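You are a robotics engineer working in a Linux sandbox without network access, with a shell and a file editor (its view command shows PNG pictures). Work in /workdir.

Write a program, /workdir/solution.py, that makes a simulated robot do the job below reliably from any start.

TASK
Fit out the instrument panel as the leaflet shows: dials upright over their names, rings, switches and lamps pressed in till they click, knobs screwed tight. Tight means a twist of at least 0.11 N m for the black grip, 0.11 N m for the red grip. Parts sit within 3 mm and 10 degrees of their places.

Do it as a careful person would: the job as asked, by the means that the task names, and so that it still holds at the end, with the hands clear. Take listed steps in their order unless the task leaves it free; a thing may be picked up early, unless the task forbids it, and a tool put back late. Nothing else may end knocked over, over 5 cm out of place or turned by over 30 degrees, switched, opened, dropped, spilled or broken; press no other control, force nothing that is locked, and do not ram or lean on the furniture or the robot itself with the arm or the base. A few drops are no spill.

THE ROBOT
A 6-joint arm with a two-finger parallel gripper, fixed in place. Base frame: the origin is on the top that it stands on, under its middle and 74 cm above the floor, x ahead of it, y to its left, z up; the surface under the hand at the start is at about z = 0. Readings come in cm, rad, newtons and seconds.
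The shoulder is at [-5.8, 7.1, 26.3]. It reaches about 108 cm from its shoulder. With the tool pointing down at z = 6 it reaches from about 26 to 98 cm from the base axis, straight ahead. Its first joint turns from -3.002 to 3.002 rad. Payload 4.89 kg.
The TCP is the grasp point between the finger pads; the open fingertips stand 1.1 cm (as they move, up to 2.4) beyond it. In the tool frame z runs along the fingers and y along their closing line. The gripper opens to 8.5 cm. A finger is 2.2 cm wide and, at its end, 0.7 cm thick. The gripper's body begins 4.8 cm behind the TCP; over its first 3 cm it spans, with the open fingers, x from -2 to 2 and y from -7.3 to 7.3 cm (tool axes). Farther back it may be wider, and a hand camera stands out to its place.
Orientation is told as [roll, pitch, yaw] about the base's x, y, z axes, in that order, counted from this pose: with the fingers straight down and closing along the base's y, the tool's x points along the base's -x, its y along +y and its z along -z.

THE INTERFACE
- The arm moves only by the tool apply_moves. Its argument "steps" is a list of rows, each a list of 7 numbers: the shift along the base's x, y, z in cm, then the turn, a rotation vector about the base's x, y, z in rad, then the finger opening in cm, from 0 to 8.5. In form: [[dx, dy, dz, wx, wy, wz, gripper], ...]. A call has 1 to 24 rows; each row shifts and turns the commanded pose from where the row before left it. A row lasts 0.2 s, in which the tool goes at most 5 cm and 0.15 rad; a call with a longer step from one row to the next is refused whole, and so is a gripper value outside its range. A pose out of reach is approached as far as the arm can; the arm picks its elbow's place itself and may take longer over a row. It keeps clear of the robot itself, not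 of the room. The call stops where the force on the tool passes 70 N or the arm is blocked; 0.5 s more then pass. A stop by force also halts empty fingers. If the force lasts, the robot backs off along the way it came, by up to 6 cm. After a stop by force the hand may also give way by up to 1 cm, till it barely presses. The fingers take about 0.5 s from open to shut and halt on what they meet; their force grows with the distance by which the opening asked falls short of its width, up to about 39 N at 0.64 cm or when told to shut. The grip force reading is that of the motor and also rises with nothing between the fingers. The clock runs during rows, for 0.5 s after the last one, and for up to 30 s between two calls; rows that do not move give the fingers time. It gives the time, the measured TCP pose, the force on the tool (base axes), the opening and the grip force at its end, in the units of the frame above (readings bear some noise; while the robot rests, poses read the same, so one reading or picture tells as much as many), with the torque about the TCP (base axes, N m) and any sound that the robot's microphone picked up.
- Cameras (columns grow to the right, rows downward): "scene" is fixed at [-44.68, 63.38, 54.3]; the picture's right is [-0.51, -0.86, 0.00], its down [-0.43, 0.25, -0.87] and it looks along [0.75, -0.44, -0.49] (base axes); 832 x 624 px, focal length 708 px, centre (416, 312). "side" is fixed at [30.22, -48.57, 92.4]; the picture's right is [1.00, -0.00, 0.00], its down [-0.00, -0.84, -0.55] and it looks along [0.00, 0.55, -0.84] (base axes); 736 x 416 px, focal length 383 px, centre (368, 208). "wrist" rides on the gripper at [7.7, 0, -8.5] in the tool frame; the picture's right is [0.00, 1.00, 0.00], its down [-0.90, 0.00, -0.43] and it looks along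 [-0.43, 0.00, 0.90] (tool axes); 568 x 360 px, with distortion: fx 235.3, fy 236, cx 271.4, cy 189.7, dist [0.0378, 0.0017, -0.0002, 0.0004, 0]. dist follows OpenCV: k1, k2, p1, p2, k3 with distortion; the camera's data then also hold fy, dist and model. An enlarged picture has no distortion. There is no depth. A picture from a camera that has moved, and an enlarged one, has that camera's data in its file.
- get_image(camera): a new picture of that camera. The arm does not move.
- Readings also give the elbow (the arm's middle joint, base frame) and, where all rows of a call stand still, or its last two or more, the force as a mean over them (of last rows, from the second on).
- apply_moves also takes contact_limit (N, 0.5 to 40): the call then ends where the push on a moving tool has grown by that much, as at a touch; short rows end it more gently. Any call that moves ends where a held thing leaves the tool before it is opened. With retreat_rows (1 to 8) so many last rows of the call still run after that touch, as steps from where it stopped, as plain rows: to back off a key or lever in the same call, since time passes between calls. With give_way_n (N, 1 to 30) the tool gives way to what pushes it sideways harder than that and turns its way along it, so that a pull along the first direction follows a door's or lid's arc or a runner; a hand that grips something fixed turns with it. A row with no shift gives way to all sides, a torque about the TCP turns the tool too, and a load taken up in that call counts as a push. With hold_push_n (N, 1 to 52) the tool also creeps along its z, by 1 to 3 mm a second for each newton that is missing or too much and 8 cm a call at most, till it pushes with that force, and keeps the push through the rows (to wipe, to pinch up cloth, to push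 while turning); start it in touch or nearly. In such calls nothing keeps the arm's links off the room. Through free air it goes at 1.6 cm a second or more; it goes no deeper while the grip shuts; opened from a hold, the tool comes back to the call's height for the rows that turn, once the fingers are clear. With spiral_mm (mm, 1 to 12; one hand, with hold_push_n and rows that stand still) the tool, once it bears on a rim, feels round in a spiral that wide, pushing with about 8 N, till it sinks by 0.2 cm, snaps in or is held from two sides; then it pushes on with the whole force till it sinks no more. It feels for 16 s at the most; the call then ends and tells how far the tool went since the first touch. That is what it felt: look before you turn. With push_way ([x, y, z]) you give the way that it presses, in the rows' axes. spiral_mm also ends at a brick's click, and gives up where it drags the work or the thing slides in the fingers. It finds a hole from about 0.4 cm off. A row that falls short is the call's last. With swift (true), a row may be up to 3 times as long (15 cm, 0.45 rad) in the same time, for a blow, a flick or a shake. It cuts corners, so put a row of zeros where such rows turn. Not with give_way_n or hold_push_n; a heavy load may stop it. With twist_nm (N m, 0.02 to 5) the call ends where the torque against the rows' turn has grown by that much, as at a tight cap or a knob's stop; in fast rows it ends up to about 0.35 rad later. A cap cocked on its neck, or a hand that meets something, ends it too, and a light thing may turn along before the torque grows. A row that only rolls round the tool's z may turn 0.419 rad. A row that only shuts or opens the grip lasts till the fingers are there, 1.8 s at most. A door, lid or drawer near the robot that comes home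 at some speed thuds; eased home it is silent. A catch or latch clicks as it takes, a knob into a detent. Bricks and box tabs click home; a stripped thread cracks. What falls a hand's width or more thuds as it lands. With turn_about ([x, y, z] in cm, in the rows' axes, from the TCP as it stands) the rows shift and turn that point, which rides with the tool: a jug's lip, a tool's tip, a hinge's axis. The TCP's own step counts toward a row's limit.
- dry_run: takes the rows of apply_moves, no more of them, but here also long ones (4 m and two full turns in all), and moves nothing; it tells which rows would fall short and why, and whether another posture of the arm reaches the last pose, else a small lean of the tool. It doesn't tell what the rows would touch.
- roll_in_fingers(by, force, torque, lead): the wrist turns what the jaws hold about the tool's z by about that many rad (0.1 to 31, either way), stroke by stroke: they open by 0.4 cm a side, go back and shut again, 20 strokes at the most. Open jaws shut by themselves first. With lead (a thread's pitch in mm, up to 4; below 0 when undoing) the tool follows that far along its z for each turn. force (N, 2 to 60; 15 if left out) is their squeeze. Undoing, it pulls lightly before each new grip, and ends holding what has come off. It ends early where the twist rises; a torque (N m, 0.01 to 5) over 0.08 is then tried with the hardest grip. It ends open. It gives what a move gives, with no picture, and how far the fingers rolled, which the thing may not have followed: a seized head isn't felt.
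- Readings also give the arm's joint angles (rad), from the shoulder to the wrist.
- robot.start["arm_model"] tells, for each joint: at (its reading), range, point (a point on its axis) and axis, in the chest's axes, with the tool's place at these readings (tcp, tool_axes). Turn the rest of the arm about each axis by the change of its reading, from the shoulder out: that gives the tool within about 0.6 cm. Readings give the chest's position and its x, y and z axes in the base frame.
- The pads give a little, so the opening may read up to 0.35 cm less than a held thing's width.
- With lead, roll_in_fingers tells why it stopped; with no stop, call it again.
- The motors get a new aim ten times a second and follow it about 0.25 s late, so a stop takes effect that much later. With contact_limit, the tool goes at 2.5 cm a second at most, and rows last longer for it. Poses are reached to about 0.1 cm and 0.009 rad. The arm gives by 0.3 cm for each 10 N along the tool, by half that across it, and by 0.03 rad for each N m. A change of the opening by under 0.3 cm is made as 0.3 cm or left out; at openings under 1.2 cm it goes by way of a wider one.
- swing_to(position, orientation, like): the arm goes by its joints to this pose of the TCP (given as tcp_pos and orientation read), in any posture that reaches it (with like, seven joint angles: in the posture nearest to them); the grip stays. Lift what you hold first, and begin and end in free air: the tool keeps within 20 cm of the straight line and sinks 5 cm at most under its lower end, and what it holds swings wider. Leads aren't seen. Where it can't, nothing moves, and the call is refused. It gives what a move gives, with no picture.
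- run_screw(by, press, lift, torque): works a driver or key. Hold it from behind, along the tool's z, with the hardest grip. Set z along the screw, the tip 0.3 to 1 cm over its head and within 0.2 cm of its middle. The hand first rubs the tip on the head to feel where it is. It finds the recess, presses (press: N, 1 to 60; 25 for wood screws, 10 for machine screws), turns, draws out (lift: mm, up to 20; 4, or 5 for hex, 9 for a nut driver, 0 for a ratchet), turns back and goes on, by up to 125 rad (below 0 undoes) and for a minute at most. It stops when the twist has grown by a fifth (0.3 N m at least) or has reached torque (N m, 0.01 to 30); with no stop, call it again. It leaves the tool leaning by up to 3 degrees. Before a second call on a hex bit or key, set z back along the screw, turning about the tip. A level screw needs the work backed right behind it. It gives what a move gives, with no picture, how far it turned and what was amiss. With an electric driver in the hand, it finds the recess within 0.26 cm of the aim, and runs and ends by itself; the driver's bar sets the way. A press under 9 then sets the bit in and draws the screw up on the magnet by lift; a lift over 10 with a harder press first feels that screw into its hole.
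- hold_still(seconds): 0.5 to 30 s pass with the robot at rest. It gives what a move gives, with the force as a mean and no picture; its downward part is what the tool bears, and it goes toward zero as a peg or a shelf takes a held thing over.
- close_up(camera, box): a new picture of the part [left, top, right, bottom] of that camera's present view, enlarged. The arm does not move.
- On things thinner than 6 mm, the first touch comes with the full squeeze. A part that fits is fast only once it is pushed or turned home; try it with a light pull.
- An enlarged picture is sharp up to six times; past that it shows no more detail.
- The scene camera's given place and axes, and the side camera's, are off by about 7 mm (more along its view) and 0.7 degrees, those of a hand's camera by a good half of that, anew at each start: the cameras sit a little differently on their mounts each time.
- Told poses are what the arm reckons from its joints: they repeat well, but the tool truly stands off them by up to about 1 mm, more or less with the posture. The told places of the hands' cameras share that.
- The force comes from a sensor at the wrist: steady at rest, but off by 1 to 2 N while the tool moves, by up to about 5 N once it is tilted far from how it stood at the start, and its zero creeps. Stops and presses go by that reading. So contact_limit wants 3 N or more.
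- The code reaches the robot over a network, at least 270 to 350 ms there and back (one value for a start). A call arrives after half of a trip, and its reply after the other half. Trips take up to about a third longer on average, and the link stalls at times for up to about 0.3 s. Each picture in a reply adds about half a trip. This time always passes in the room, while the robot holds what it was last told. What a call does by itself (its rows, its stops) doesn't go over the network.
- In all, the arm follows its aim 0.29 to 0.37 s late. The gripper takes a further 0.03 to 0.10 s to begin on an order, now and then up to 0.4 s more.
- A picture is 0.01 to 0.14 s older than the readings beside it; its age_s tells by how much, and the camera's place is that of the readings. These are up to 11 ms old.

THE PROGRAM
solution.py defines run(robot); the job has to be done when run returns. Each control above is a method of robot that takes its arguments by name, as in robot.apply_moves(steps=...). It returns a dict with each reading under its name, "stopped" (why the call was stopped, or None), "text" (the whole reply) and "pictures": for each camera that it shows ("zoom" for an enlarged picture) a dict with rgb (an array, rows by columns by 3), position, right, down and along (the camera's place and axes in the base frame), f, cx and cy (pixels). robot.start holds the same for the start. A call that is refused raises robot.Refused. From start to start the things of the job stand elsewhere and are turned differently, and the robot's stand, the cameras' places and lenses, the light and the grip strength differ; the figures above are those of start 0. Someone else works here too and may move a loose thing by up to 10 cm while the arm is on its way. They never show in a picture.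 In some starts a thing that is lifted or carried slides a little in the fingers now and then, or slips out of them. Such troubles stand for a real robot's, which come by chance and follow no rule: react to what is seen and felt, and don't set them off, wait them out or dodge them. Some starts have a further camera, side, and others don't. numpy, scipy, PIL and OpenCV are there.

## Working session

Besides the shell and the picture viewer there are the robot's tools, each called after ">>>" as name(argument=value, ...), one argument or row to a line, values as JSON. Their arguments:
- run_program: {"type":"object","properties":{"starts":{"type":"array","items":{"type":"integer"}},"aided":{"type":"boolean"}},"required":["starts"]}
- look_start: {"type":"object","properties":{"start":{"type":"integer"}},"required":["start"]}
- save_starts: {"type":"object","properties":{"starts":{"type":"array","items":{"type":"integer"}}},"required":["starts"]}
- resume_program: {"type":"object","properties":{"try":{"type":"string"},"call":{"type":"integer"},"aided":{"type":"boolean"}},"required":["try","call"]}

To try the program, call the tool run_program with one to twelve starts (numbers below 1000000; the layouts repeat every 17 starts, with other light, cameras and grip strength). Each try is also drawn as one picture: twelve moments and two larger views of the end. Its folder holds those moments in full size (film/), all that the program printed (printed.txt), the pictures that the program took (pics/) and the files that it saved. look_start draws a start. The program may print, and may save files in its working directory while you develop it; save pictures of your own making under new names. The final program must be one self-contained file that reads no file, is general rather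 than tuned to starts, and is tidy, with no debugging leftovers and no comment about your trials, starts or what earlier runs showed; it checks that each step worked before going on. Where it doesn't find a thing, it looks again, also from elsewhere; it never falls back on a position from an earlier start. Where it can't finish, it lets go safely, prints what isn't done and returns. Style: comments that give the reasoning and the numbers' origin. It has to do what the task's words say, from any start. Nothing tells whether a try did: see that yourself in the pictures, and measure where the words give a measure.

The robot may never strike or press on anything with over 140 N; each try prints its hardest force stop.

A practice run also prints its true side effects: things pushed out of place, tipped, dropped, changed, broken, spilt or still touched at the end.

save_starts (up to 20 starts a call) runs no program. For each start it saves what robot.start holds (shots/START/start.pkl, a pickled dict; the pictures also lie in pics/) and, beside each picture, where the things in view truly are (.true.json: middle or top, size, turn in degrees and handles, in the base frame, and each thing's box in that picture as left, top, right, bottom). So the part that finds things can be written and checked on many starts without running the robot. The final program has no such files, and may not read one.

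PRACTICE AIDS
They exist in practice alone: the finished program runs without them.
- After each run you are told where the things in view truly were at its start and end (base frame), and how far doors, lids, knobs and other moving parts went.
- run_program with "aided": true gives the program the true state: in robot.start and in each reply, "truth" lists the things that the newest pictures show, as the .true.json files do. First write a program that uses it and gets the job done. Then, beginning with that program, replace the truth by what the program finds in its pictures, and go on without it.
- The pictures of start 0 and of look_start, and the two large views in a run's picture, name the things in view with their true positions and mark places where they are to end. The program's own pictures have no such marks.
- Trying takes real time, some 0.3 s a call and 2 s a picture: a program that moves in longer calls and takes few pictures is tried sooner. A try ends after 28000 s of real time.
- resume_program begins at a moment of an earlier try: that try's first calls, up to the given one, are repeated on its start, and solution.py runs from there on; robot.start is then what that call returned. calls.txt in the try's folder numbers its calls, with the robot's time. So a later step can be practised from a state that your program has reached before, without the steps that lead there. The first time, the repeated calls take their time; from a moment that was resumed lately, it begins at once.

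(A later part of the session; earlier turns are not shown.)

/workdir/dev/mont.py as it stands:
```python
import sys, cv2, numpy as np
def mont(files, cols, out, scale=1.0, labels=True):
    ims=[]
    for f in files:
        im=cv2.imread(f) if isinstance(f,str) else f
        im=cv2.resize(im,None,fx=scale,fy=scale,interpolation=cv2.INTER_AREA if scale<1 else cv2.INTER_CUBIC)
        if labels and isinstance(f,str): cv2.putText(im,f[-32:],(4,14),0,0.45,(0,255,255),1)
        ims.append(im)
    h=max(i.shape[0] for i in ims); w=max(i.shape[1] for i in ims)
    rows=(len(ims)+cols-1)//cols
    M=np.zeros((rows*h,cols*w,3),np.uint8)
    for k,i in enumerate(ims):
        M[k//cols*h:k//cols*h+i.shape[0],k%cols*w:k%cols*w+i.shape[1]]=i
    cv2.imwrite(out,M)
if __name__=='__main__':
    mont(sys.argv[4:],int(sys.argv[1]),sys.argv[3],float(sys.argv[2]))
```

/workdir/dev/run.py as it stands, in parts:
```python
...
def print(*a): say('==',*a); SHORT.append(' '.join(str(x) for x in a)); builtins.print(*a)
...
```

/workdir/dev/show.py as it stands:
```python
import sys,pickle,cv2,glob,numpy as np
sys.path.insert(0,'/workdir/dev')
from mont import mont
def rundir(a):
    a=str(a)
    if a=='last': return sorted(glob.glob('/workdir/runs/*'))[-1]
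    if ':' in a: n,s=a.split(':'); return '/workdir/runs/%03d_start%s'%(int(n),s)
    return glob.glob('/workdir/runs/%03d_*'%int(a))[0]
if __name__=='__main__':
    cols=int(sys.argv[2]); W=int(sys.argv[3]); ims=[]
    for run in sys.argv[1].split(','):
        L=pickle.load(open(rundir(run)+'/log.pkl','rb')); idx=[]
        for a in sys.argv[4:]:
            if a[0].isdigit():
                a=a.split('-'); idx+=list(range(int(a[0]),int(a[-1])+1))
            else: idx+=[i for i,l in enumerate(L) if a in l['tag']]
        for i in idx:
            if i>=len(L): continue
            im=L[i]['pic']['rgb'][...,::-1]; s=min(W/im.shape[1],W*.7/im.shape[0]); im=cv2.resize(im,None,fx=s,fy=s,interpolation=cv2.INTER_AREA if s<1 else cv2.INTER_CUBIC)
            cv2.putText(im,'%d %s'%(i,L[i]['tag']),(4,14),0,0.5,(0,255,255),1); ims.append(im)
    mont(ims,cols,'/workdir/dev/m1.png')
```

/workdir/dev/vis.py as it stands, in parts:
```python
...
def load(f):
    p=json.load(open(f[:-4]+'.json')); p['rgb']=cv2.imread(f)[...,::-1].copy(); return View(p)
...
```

View /workdir/runs/018_start3012/film.png

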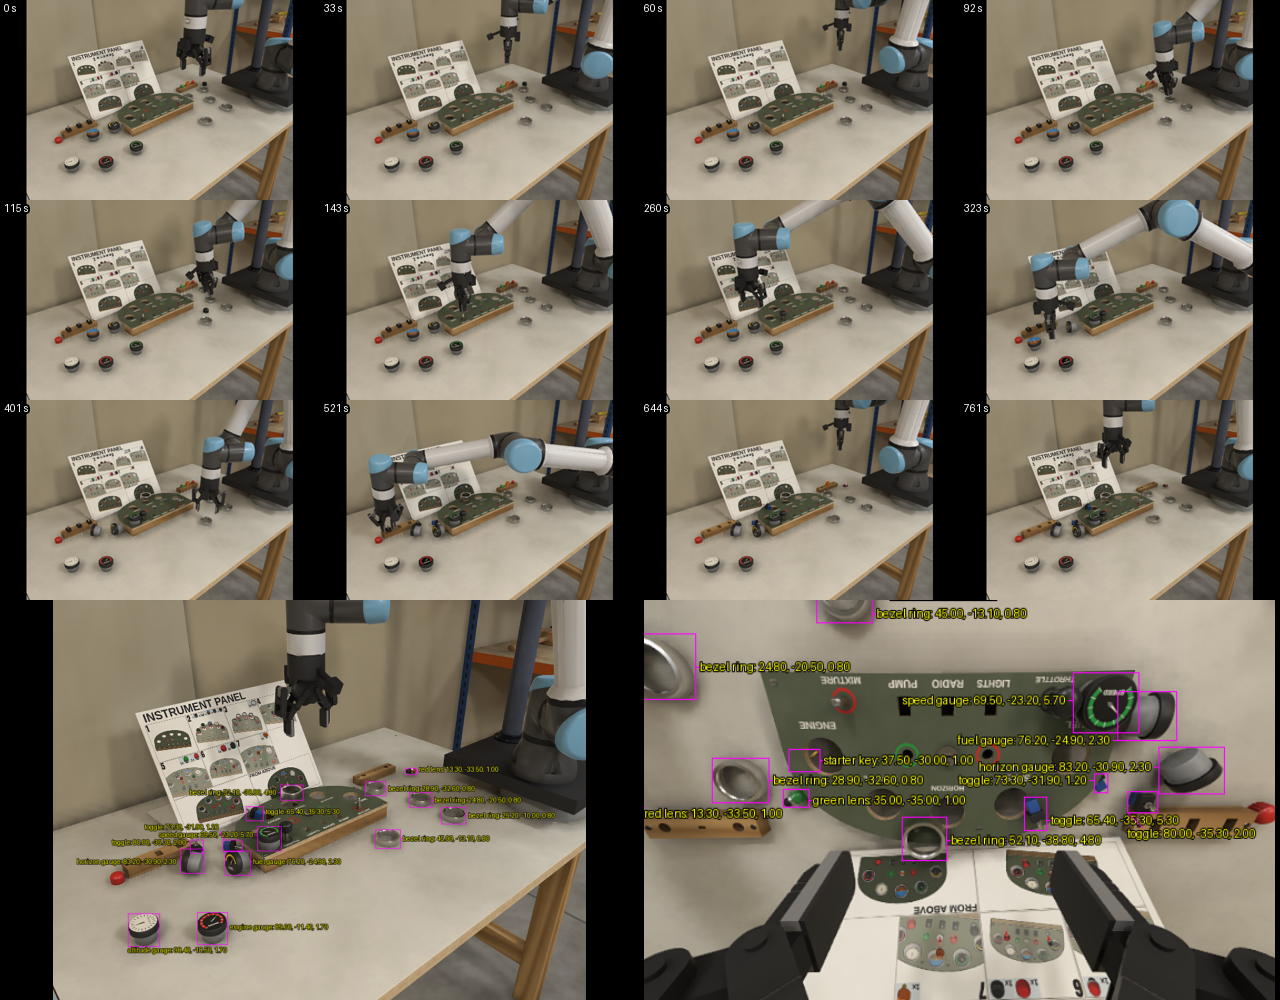

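```bash
cd /workdir && grep -n "spiral from" -B12 -A14 runs/018_start3010/trace.txt | sed 's/ o \[[^]]*\]//' | cut -c1-210 | head -30; python3 dev/show.py 18:3010 2 500 $(python3 -c "
import pickle
L=pickle.load(open('runs/018_start3010/log.pkl','rb'))
i=[k for k,l in enumerate(L) if l['tag']=='exp'][0]; print(i-1,i)")
```

```text
34-#43 apply g/settle t 71.4 p [40.41, -34.6, 2.61] F [0.45, -0.07, 0.23] T [0.03, 0.07, -0.01] gap 3.92 0.0 
35-#44 apply g/settle t 72.8 p [40.41, -34.6, 2.61] F [0.6, -0.1, 0.2] T [0.04, 0.07, -0.02] gap 3.92 0.1 
36-#45 apply g/settle t 74.2 p [40.38, -34.52, 2.62] F [-0.1, 0.1, 0.0] T [-0.01, -0.01, 0.0] gap 3.92 0.0 
37-#46 apply g/jaws t 76.0 p [40.38, -34.52, 2.62] F [0.1, -0.13, 0.43] T [0.06, 0.04, 0.0] gap 2.55 38.9 
38-#47 apply g/grip t 77.8 p [40.37, -34.64, 4.61] F [-0.1, -0.1, -0.8] T [0.03, -0.03, -0.04] gap 2.55 38.9 
39-#48 apply g/back_out t 79.6 p [40.39, -34.6, 11.96] F [-0.42, 0.45, -0.34] T [-0.01, -0.03, -0.03] gap 2.55 39.2 
40-#51 apply g/follow t 85.8 p [27.94, 20.45, 11.09] F [0.0, -0.3, 0.2] T [0.05, -0.02, -0.02] gap 2.55 39.4 
41-#52 apply g/settle t 87.2 p [27.95, 20.44, 11.09] F [-0.01, -0.28, 0.38] T [0.04, -0.05, -0.02] gap 2.55 39.0 
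42-#53 apply g/settle t 88.6 p [28.06, 20.48, 11.11] F [-0.2, -0.2, 0.5] T [0.04, -0.04, -0.02] gap 2.55 39.2 
43-#54 apply g/settle t 90.0 p [27.93, 20.44, 11.08] F [-0.2, -0.1, 0.0] T [0.03, -0.05, -0.01] gap 2.55 38.8 
44-#55 apply g/touch_down t 94.0 p [27.97, 20.45, 9.4] F [0.3, 0.3, -0.5] T [-0.04, 0.02, -0.02] gap 2.55 39.0 {'contact_limit': 5}
45-    >> stopped in row 16: the force on the tool changed by as much as was asked
46:==   spiral from z 9.40
47-#56 apply g/insert t 110.4 p [28.08, 20.6, 6.85] F [0.96, 1.39, 7.09] T [-0.08, 0.08, -0.02] gap 2.52 45.9 {'hold_push_n': 10, 'spiral_mm': 5, 'push_way': [0, 0, -1]}
48-    >> the tool went since the first touch: [0.16, 0.17, -2.17]
49-#57 apply g/ease t 111.8 p [28.09, 20.6, 6.84] F [4.6, 2.8, -0.7] T [0.0, 0.0, -0.01] gap 2.49 44.5 
50-==   in -2.08 [0.08 0.12]  
51-#58 roll_ roll/g t 143.1 p [28.08, 20.55, 6.79] F [-0.57, -0.19, -0.56] T [-0.04, -0.07, -0.02] gap 3.8 0.1 {'by': 9, 'force': 15, 'torque': 0.22, 'lead': np.int64(1)}
52-    >> fingers rolled: 9.006
53-    >> strokes: 4
54-==   rolled (9.006, '') 6.79
55-== ['chest position: [-0.01, 0.01, 26.3]', 'chest axes: [[1.0, 0.0, 0.0], [0.0, 1.0, 0.0], [0.0, 0.0, 1.0]]', 'fingers rolled: 9.006', 'strokes: 4'] 3.8
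56-#59 roll_ roll/g t 181.1 p [27.99, 20.53, 7.46] F [0.1, 0.3, -0.5] T [-0.05, 0.0, -0.03] gap 2.52 45.5 {'by': -20, 'force': 15, 'torque': 0.3, 'lead': np.int64(-1)}
57-    >> fingers rolled: -11.17
58-    >> strokes: 4
59-    >> stopped: it has come off its thread and is still held
60-==   rolled (11.17, 'stopped: it has come off its thread and is still held') 7.46
```

View /workdir/dev/m1.png

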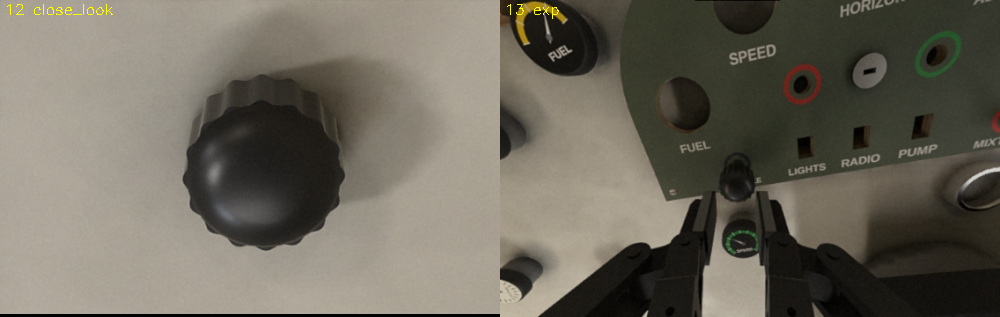

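```bash
cd /workdir && for d in runs/017_start200[678] runs/017_start2019 runs/018_*; do echo $d $(grep "g/back_out" $d/trace.txt | grep -o "gap [0-9.]* [0-9.]*" | awk '$3>5{k=int($2+.5); if(!(k in s)){s[k]=1; printf "%s:%s ",$2,$3}}'); done; grep -h "g/insert" -A1 runs/017_*/trace.txt | grep -v "^--" | sed 's/ o \[[^]]*\]//; s/{.*//; s/ T \[[^]]*\]//' | paste - - | grep "gap 2\.[56]" | cut -c1-200; grep -o "grip[a-z_ ]*: [0-9.]*" runs/018_start3010/calls.txt | head -2
```

```text
runs/017_start2006 4.8:46.4 5.52:47.0 1.68:47.1 2.59:46.7 0.61:45.0
runs/017_start2007 4.79:45.9 5.53:45.8 1.68:45.7 2.57:45.5 0.59:44.1
runs/017_start2008 4.8:45.6 5.52:45.8 1.68:45.7 2.56:46.7 0.6:44.0
runs/017_start2019 4.81:37.5 5.52:37.5 1.68:38.3 2.65:38.5 0.6:36.7
runs/018_start3009 2.6:41.8 4.8:45.3 5.52:40.1 1.67:45.9 0.59:43.9
runs/018_start3010 2.55:39.2 4.76:37.4 5.51:39.4 1.68:46.1 0.61:44.0
runs/018_start3012 2.6:41.2 4.77:47.1 5.52:42.0 1.68:48.0 0.61:46.2
#525 apply g/insert t 932.8 p [19.48, 20.09, 8.9] F [0.92, -2.48, 7.39] gap 2.59 46.5 	    >> the tool went since the first touch: [0.02, -0.03, -0.39]
#505 apply g/insert t 934.6 p [27.97, 20.54, 9.18] F [-0.03, -0.94, 5.59] gap 2.57 45.9 	    >> the tool went since the first touch: [-0.01, 0.15, -0.47]
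#488 apply g/insert t 872.1 p [19.38, 20.16, 9.0] F [-1.61, 0.48, 6.8] gap 2.56 45.7 	    >> the tool went since the first touch: [-0.07, 0.02, -0.43]
#554 apply g/insert t 999.2 p [27.98, 10.54, 9.03] F [-0.63, 0.42, 7.99] gap 2.55 44.3 	    >> the tool went since the first touch: [0.0, -0.01, -0.01]
#578 apply g/insert t 1200.6 p [34.28, 5.29, 9.06] F [0.52, -0.81, 7.04] gap 2.56 37.8 	    >> the tool went since the first touch: [0.09, -0.12, -0.49]
#509 apply g/insert t 938.8 p [28.04, 20.51, 8.96] F [-0.72, -0.24, 6.03] gap 2.6 38.1 	    >> the tool went since the first touch: [-0.01, -0.01, -0.01]
#569 apply g/insert t 1218.1 p [28.05, -0.55, 8.96] F [0.37, -1.04, 6.33] gap 2.55 38.2 	    >> the tool went since the first touch: [0.05, -0.03, -0.42]
```

```bash
cd /workdir; ls; wc -l src/*.py; cat /tmp/stress1.txt | tail -30; ps aux | grep stress | head
```

```text
bak
build.sh
dev
pics
runs
shots
solution.py
src
start0
  153 src/10_geom.py
  254 src/20_arm.py
  184 src/25_room.py
  163 src/30_panel.py
  287 src/40_parts.py
  170 src/50_bench.py
  447 src/60_fitter.py
   30 src/70_job.py
 1688 total
    try: F.fit(name,P.to_base(s))
         ~~~~~^^^^^^^^^^^^^^^^^^^
  File "/workdir/src/60_fitter.py", line 427, in fit
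    return self.fit_once(name, seat)
           ~~~~~~~~~~~~~^^^^^^^^^^^^
  File "/workdir/src/60_fitter.py", line 404, in fit_once
    way = self.bring(name, seat)
  File "/workdir/src/60_fitter.py", line 394, in bring
    self.pick(name, seat)
    ~~~~~~~~~^^^^^^^^^^^^
  File "/workdir/src/60_fitter.py", line 172, in pick
    way = self.go_to_pick(parts, seat)
  File "/workdir/src/60_fitter.py", line 155, in go_to_pick
    for part in parts for way in self.ways_to_pick(part, seat, leans)]
                                 ~~~~~~~~~~~~~~~~~^^^^^^^^^^^^^^^^^^^
  File "/workdir/src/60_fitter.py", line 130, in ways_to_pick
    for way in self.ways(grasp_pose(part, heading, lean), gaps, solids, OVER_ALL + 0.3 - how.stem - part.z, plumb):
               ~~~~~~~~~^^^^^^^^^^^^^^^^^^^^^^^^^^^^^^^^^^^^^^^^^^^^^^^^^^^^^^^^^^^^^^^^^^^^^^^^^^^^^^^^^^^^^^^^^^
  File "/workdir/src/60_fitter.py", line 92, in ways
    if clearance(skin, solids) > 0.05 and skin[:, 2].min() > 0.1:
       ~~~~~~~~~^^^^^^^^^^^^^^
  File "/workdir/src/25_room.py", line 63, in clearance
    return min(solid.distance(points).min() for solid in solids)
ValueError: min() iterable argument is empty
32 15 swings 4 t 577 g False 1 [] []
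6 6 swings 5 t 613 g False 1 [] []
16 16 swings 3 t 570 g False 1 [] []
7 7 swings 5 t 604 g False 1 [] []
33 16 swings 3 t 579 g False 1 [] []
8 8 swings 4 t 584 g False 1 [] []
agent     4797  0.0  0.0   4320  2588 ?        S    23:27   0:00 grep stress
```

```bash
cd /workdir; cat src/10_geom.py src/20_arm.py
```

```text
import re
from collections import namedtuple
from contextlib import suppress
from itertools import islice

import cv2
import numpy as np
from scipy.ndimage import gaussian_filter1d
from scipy.optimize import least_squares
from scipy.spatial.transform import Rotation

# Lengths are in cm, angles in rad and forces in N throughout.


class Trouble(Exception):
    """A step did not work as it should."""


def wrap(angle):
    return (angle + np.pi) % (2 * np.pi) - np.pi


def unit(angle):
    """Level unit vector(s) in the plane."""
    return np.stack([np.cos(angle), np.sin(angle)], -1)


def turn2(angle):
    c, s = np.cos(angle), np.sin(angle)
    return np.array([[c, -s], [s, c]])


def turn3(angle):
    return Rotation.from_rotvec([0, 0, angle]).as_matrix()


def at_height(xy, z):
    xy = np.asarray(xy, float)[..., :2]
    return np.concatenate([xy, np.broadcast_to(z, xy.shape[:-1])[..., None]], -1)


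def sample(image, uv):
    """An image's values at pixel places of any shape; zero outside it."""
    flat = np.asarray(uv, np.float32).reshape(-1, 2)
    count, width = len(flat), 1024   # remap takes no side longer than 32767
    grid = np.zeros((-(-max(count, 1) // width) * width, 2), np.float32)
    grid[:count] = flat
    values = cv2.remap(image, grid.reshape(-1, width, 2), None, cv2.INTER_LINEAR)
    return values.reshape((-1,) + image.shape[2:])[:count].reshape(uv.shape[:-1] + image.shape[2:])


FINGERS_DOWN = np.diag([-1.0, 1.0, -1.0])


def tool_axes(orientation):
    return Rotation.from_euler("xyz", orientation).as_matrix() @ FINGERS_DOWN


class Pose:
    """A tool pose.  The hand camera looks along `heading`, the jaws close across it, and
    `lean` swings the fingers about their closing line towards the camera's side."""

    def __init__(self, position, heading, lean=0.0):
        self.p, self.heading, self.lean = np.array(position, float), float(heading), float(lean)
        self.R = tool_axes([0.0, self.lean, self.heading])

    def shifted(self, shift):
        return Pose(self.p + shift, self.heading, self.lean)

    def at(self, z):
        return Pose(at_height(self.p, z), self.heading, self.lean)


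class View:
    """One picture with its camera.  `error` is the mounting error in the camera's own axes:
    three shifts, then a rotation vector."""

    def __init__(self, picture, error=None):
        self.picture = picture
        self.rgb = picture["rgb"]
        u, _, vt = np.linalg.svd(np.array([picture["right"], picture["down"], picture["along"]], float).T)
        self.told_c, self.told_R = np.array(picture["position"], float), u @ vt
        self.c, self.R = self.told_c, self.told_R
        if error is not None:
            self.c = self.c + self.R @ error[:3]
            self.R = self.R @ Rotation.from_rotvec(error[3:]).as_matrix()
        self.f = np.array([picture["f"], picture.get("fy", picture["f"])])
        # The told centre counts from the picture's corner, arrays from the first pixel's middle.
        self.centre = np.array([picture["cx"], picture["cy"]]) - 0.5
        self.dist = np.array(picture.get("dist", np.zeros(5)), float)
        self.size = np.array(self.rgb.shape[1::-1])
        self._smooth = None

    @property
    def smooth(self):
        if self._smooth is None:
            self._smooth = cv2.GaussianBlur(self.rgb.astype(np.float32), (0, 0), 0.7)
        return self._smooth

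    def project(self, points):
        q = (np.asarray(points, float) - self.c) @ self.R
        depth = np.maximum(q[..., 2], 1e-3)
        x, y = np.clip(q[..., 0] / depth, -9, 9), np.clip(q[..., 1] / depth, -9, 9)
        k1, k2, p1, p2, k3 = self.dist
        r2 = x * x + y * y
        k = 1 + r2 * (k1 + r2 * (k2 + r2 * k3))
        bent = np.stack([x * k + 2 * p1 * x * y + p2 * (r2 + 2 * x * x),
                         y * k + 2 * p2 * x * y + p1 * (r2 + 2 * y * y)], -1)
        return bent * self.f + self.centre

    def inside(self, uv, margin=2):
        return ((uv >= margin) & (uv <= self.size - 1 - margin)).all(-1)

    def rays(self, uv):
        flat = ((np.asarray(uv, float) - self.centre) / self.f).reshape(-1, 1, 2)
        if self.dist.any():
            flat = cv2.undistortPoints(flat, np.eye(3), self.dist)
        return at_height(flat.reshape(-1, 2), 1.0) @ self.R.T

    def on_level(self, uv, z):
        """Where the pixels' rays meet the level plane at height z."""
        rays = self.rays(uv)
        return (self.c + rays * ((z - self.c[2]) / rays[:, 2])[:, None])[:, :2]

    def sample(self, uv):
        return sample(self.smooth, uv)


def level_grid(centre, half, step, angle=0.0):
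    """Points of a level grid about `centre`, as rows by columns by 2, y growing with the rows."""
    nx, ny = np.round(np.broadcast_to(half, 2) / step).astype(int)
    grid = np.stack(np.meshgrid(np.arange(-nx, nx + 1), np.arange(-ny, ny + 1)), -1) * step
    return grid @ turn2(angle).T + np.asarray(centre)[:2]


def pixel_size(view, point):
    """How many cm a pixel spans at a point."""
    return float((point - view.c) @ view.R[:, 2] / view.f[0])


def plan_view(view, centre, half, step, z, blur):
    """The level plane at height z as seen from straight above, blurred to about `blur` cm."""
    image = view.sample(view.project(at_height(level_grid(centre, half, step), z)))
    more = blur ** 2 - (1.1 * pixel_size(view, at_height(centre, z))) ** 2
    return cv2.GaussianBlur(image, (0, 0), np.sqrt(more) / step) if more > 0 else image


def edge_field(image, step, faint):
    """Edge directions as vectors of double the angle (so that light-to-dark equals dark-to-light),
    whose length nears 1 where the colours change by much more than the share `faint` per cm."""
    dy, dx = np.gradient(np.log(image + 12), step, axis=(0, 1))
    strength = (dx * dx + dy * dy).mean(-1) + faint ** 2
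    return np.dstack([(dx * dx - dy * dy).mean(-1) / strength, (2 * dx * dy).mean(-1) / strength]).astype(np.float32)


# ---------------------------------------------------------------------------------------------
# The arm
# ---------------------------------------------------------------------------------------------

OPEN = 8.5
ROW_SHIFT, ROW_TURN, ROWS = 4.6, 0.14, 24   # a little under the interface's limits for a row
USUAL, FLIPPED = 1, -1                      # the wrist's two postures: the sign of its middle joint
MAST = (-8.0, -17.0)                        # the mast on the robot's own stand


def tip_reach(gap):
    """How far the fingertips stand beyond the TCP, as felt by touching the bench."""
    return float(np.interp(gap, [0, 1.8, 3.0, 5.0, 6.5, 8.5], [2.35, 2.35, 2.28, 2.0, 1.7, 1.08]))


class Kinematics:
    """Closed-form joint angles, with the lengths taken from the robot's own arm model."""

    def __init__(self, start):
        model = start["arm_model"]
        chest = np.array(start["chest position"])
        point, axis = np.array(model["point"]) + chest, np.array(model["axis"])
        side = axis[1]

        def length(a, b):
            d = point[b] - point[a]
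            return np.linalg.norm(d - side * (d @ side))

        self.shoulder = point[0]
        self.upper, self.fore = length(1, 3), length(3, 4)
        self.offset = (point[5] - point[0]) @ side
        self.wrist, self.hand = abs(axis[5:7] @ (np.array(model["tcp"]) + chest - point[5]))
        self.low, self.high = np.array(model["range"]).T
        self.tall = []      # solids high enough for the forearm and the wrist to meet

    def radius(self, p):
        return float(np.linalg.norm(p[:2] - self.shoulder[:2]))

    def bearing(self, p):
        return float(np.arctan2(p[1] - self.shoulder[1], p[0] - self.shoulder[0]))

    def joints(self, pose, posture):
        """The seven joint readings for a pose, or None if the links cannot span it."""
        along = pose.R[:, 2]
        centre = pose.p - self.hand * along
        if self.radius(centre) <= self.offset:
            return None
        q1 = self.bearing(centre) - np.arcsin(self.offset / self.radius(centre))
        out, side = at_height(unit(q1), 0.0), at_height(unit(q1 + np.pi / 2), 0.0)
        link = posture * np.cross(along, side)
        link /= np.linalg.norm(link) + 1e-9
        end = centre - self.wrist * link - self.shoulder
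        x, z = end @ out, end[2]
        cos3 = (x * x + z * z - self.upper ** 2 - self.fore ** 2) / (2 * self.upper * self.fore)
        if abs(cos3) > 1:
            return None
        q3 = np.arccos(cos3)
        q2 = np.arctan2(x, z) - np.arctan2(self.fore * np.sin(q3), self.upper + self.fore * cos3)
        middle = (self.low[4] + self.high[4]) / 2
        q4 = middle + wrap(q2 + q3 - np.arctan2(-link[2], link @ out) - middle)
        q5 = np.arctan2(along @ np.cross(side, link), along @ side)
        q6 = np.arctan2(-pose.R[:, 0] @ np.cross(along, link), -pose.R[:, 0] @ link)
        return np.array([q1, q2, 0.0, q3, q4, q5, q6])

    def place(self, q):
        """TCP and tool axes for joint readings."""
        out, side = at_height(unit(q[0]), 0.0), at_height(unit(q[0] + np.pi / 2), 0.0)
        up = np.array([0.0, 0.0, 1.0])
        pitch = q[1] + q[3] - q[4]
        link = out * np.cos(pitch) - up * np.sin(pitch)
        along = side * np.cos(q[5]) + np.cross(side, link) * np.sin(q[5])
        x = -link * np.cos(q[6]) - np.cross(along, link) * np.sin(q[6])
        p = (self.shoulder + self.upper * (out * np.sin(q[1]) + up * np.cos(q[1]))
             + self.fore * (out * np.sin(q[1] + q[3]) + up * np.cos(q[1] + q[3]))
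             + self.offset * side + self.wrist * link + self.hand * along)
        return p, np.stack([x, np.cross(along, x), along], 1)

    def allows(self, pose, posture, spare=0.0):
        """Joint readings if the pose is within the joints' ranges, with the arm off itself and the room.

        By dry runs, the forearm meets the shoulder once the elbow is bent beyond 2.79 rad, and
        the wrist does once its centre is within 19 to 20 cm of the first axis.  An elbow of at
        least 0.25 rad leaves some stretch for small corrections."""
        q = self.joints(pose, posture)
        if q is None or not 0.25 + spare <= q[3] <= 2.77 - spare / 4:
            return None
        if self.radius(pose.p - self.hand * pose.R[:, 2]) < 20.0 + 4 * spare:
            return None
        margin = np.array([0.05, 0.05, 0.0, 0.0, 0.04, 0.05, 0.13]) + spare * np.array([1, 1, 0, 0, 0.3, 1, 1])
        if ((q < self.low + margin) | (q > self.high - margin)).any():
            return None
        out, side, up = turn3(q[0]).T
        elbow = self.shoulder + self.upper * (out * np.sin(q[1]) + up * np.cos(q[1]))
        # Leaning back, the upper arm (radius 6.5) may meet the mast (radius 3.5) on the stand.
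        upper = np.linspace(self.shoulder, elbow, 5)[:, None] + np.array([0.0, 7.0, 14.0])[:, None] * side
        if np.linalg.norm(upper[..., :2] - MAST, axis=-1).min() < 10.5:
            return None
        # The forearm's end and the wrist (radius 5.5) are level with the top of the leaflet when the hand is low.
        fore = out * np.sin(q[1] + q[3]) + up * np.cos(q[1] + q[3])
        wrist = elbow + self.fore * fore + np.r_[np.array([-3.0, 2.0, 8.0, self.offset])[:, None] * side, [-7 * fore, -14 * fore]]
        return q if all(solid.distance(wrist).min() > 6.5 + 8 * spare for solid in self.tall) else None


class Arm:
    """Moves the tool to absolute poses and keeps the latest readings."""

    def __init__(self, robot):
        self.robot, self.reading = robot, robot.start
        self.kin = Kinematics(robot.start)
        self.gap = min(OPEN, robot.start["finger_gap"])
        self.aim_p, self.aim_R = self.p, self.R
        self.heard = ""
        camera = View(robot.start["pictures"]["wrist"])
        self.camera_at = self.R.T @ (camera.c - self.p)
        self.camera_axes = self.R.T @ camera.R
        self.camera_error = np.zeros(6)

    @property
    def p(self):
        return np.array(self.reading["tcp_pos"], float)

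    @property
    def R(self):
        return tool_axes(self.reading["orientation"])

    @property
    def force(self):
        return np.array(self.reading.get("mean force", self.reading["contact_force"]), float)

    @property
    def width(self):
        return self.reading["finger_gap"]

    @property
    def posture(self):
        return USUAL if self.reading["joint angles"][5] > 0 else FLIPPED

    @property
    def pose(self):
        """The commanded pose."""
        heading = np.arctan2(-self.aim_R[0, 1], self.aim_R[1, 1])
        lean = np.arctan2(self.aim_R[2, 0], -self.aim_R[2, 2])
        return Pose(self.aim_p, heading, lean)

    def ask(self, name, **arguments):
        try:
            return getattr(self.robot, name)(**arguments)
        except self.robot.Refused as refusal:
            raise Trouble(f"{name} was refused ({refusal})") from None

    def call(self, name, **arguments):
        reply = self.ask(name, **arguments)
        self.reading = reply
        self.heard += reply["text"]
        return reply

    def resync(self):
        self.aim_p, self.aim_R = self.p, self.R

    def rows(self, rows, **options):
        """Runs rows of any number; True if they all ran as asked.

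        Rows count from the commanded pose, which the replies don't tell, so it is tracked here.
        Under load it lies beyond the measured one by the arm's give: 0.3 cm for 10 N along the
        tool.  A reading in free air that is off by more than the arm's accuracy resets it."""
        for first in range(0, len(rows), ROWS):
            part = np.array(rows[first:first + ROWS], float)
            before = self.aim_p
            reply = self.call("apply_moves", steps=part.tolist(), **options)
            self.gap = part[-1, 6]
            self.aim_p = self.aim_p + part[:, :3].sum(0)
            for row in part:
                self.aim_R = Rotation.from_rotvec(row[3:6]).as_matrix() @ self.aim_R
            if "on the row's line" in reply["text"] and not part[:, 3:6].any() and part[:, :3].any():
                way = (self.aim_p - before) / np.linalg.norm(self.aim_p - before)
                self.aim_p = before + way * ((self.p - before) @ way)
            elif reply["stopped"] or "out of reach" in reply["text"]:
                self.resync()
            elif "hold_push_n" in options:
                self.aim_p = self.p - [0, 0, 0.03 * self.force[2]]
            elif np.linalg.norm(self.force) < 3 and not part[-1, :6].any():
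                if np.linalg.norm(self.p - self.aim_p) > 0.16:
                    self.aim_p = self.p
                if Rotation.from_matrix(self.R @ self.aim_R.T).magnitude() > 0.016:
                    self.aim_R = self.R
            if reply["stopped"] or "out of reach" in reply["text"]:
                return False
        return True

    def in_reach(self, route, then=(), gap=None):
        """Asks the robot whether it can follow a route, thinned out to fit one call, and then more poses."""
        picks = np.unique(np.linspace(len(route) - 1, 0, min(len(route), ROWS - len(then))).round().astype(int))
        rows, p, R = [], self.aim_p, self.aim_R
        for pose in [route[i] for i in picks] + list(then):
            rows.append([*(pose.p - p), *Rotation.from_matrix(pose.R @ R.T).as_rotvec(), self.gap if gap is None else gap])
            p, R = pose.p, pose.R
        return "fall short" not in self.ask("dry_run", steps=np.array(rows).tolist())["text"]

    def rows_through(self, poses, gap=None, step=ROW_SHIFT):
        """Rows from the commanded pose through the given poses, each leg a straight line."""
        gap = self.gap if gap is None else gap
        rows, p, R = [], self.aim_p, self.aim_R
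        for pose in poses:
            shift, turn = pose.p - p, Rotation.from_matrix(pose.R @ R.T).as_rotvec()
            count = int(max(1, np.ceil(np.linalg.norm(shift) / step), np.ceil(np.linalg.norm(turn) / ROW_TURN)))
            rows += [[*(shift / count), *(turn / count), gap]] * count
            p, R = pose.p, pose.R
        return rows

    def still(self, count=1, gap=None):
        return [[0, 0, 0, 0, 0, 0, self.gap if gap is None else gap]] * count

    def go(self, *poses, gap=None, step=ROW_SHIFT, rest=1, **options):
        return self.rows(self.rows_through(poses, gap, step) + self.still(rest, gap), **options)

    def jaws(self, gap):
        self.rows(self.still(3, gap))

    def settle(self, pose, within=0.035):
        """Goes to a pose close by, and takes out what the joints' friction leaves over."""
        self.go(pose)
        for _ in range(2):
            miss = pose.p - self.p
            if not within < np.linalg.norm(miss[:2]) < 0.5:
                break
            self.rows([[miss[0], miss[1], 0, 0, 0, 0, self.gap]] + self.still())

    def view_from(self, pose):
        """The hand camera as it would stand at a pose, without a picture."""
        right, down, along = (pose.R @ self.camera_axes).T
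        picture = dict(self.robot.start["pictures"]["wrist"], position=pose.p + pose.R @ self.camera_at,
                       right=right, down=down, along=along)
        return self.hand_view(picture)

    def hand_view(self, picture):
        view = View(picture, self.camera_error)
        view.tool_R = view.told_R @ self.camera_axes.T
        view.tool_p = view.told_c - view.tool_R @ self.camera_at
        view.gap = self.width
        return view

    def look(self, around=None):
        """A picture from the hand camera; enlarged to hold the given points, if any."""
        if around is None:
            return self.hand_view(self.ask("get_image", camera="wrist")["pictures"]["wrist"])
        whole = self.view_from(self.pose)
        uv = np.clip(whole.project(around).reshape(-1, 2), 0, whole.size)
        # The picture keeps its shape, and gains no detail past six times.
        half = whole.size * np.clip((np.ptp(uv, axis=0) / whole.size).max(), 1 / 6, 0.9) / 2
        middle = np.clip((uv.min(0) + uv.max(0)) / 2, half, whole.size - half)
        box = [int(round(v)) for v in (*(middle - half), *(middle + half))]
        return self.hand_view(self.ask("close_up", camera="wrist", box=box)["pictures"]["zoom"])
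```

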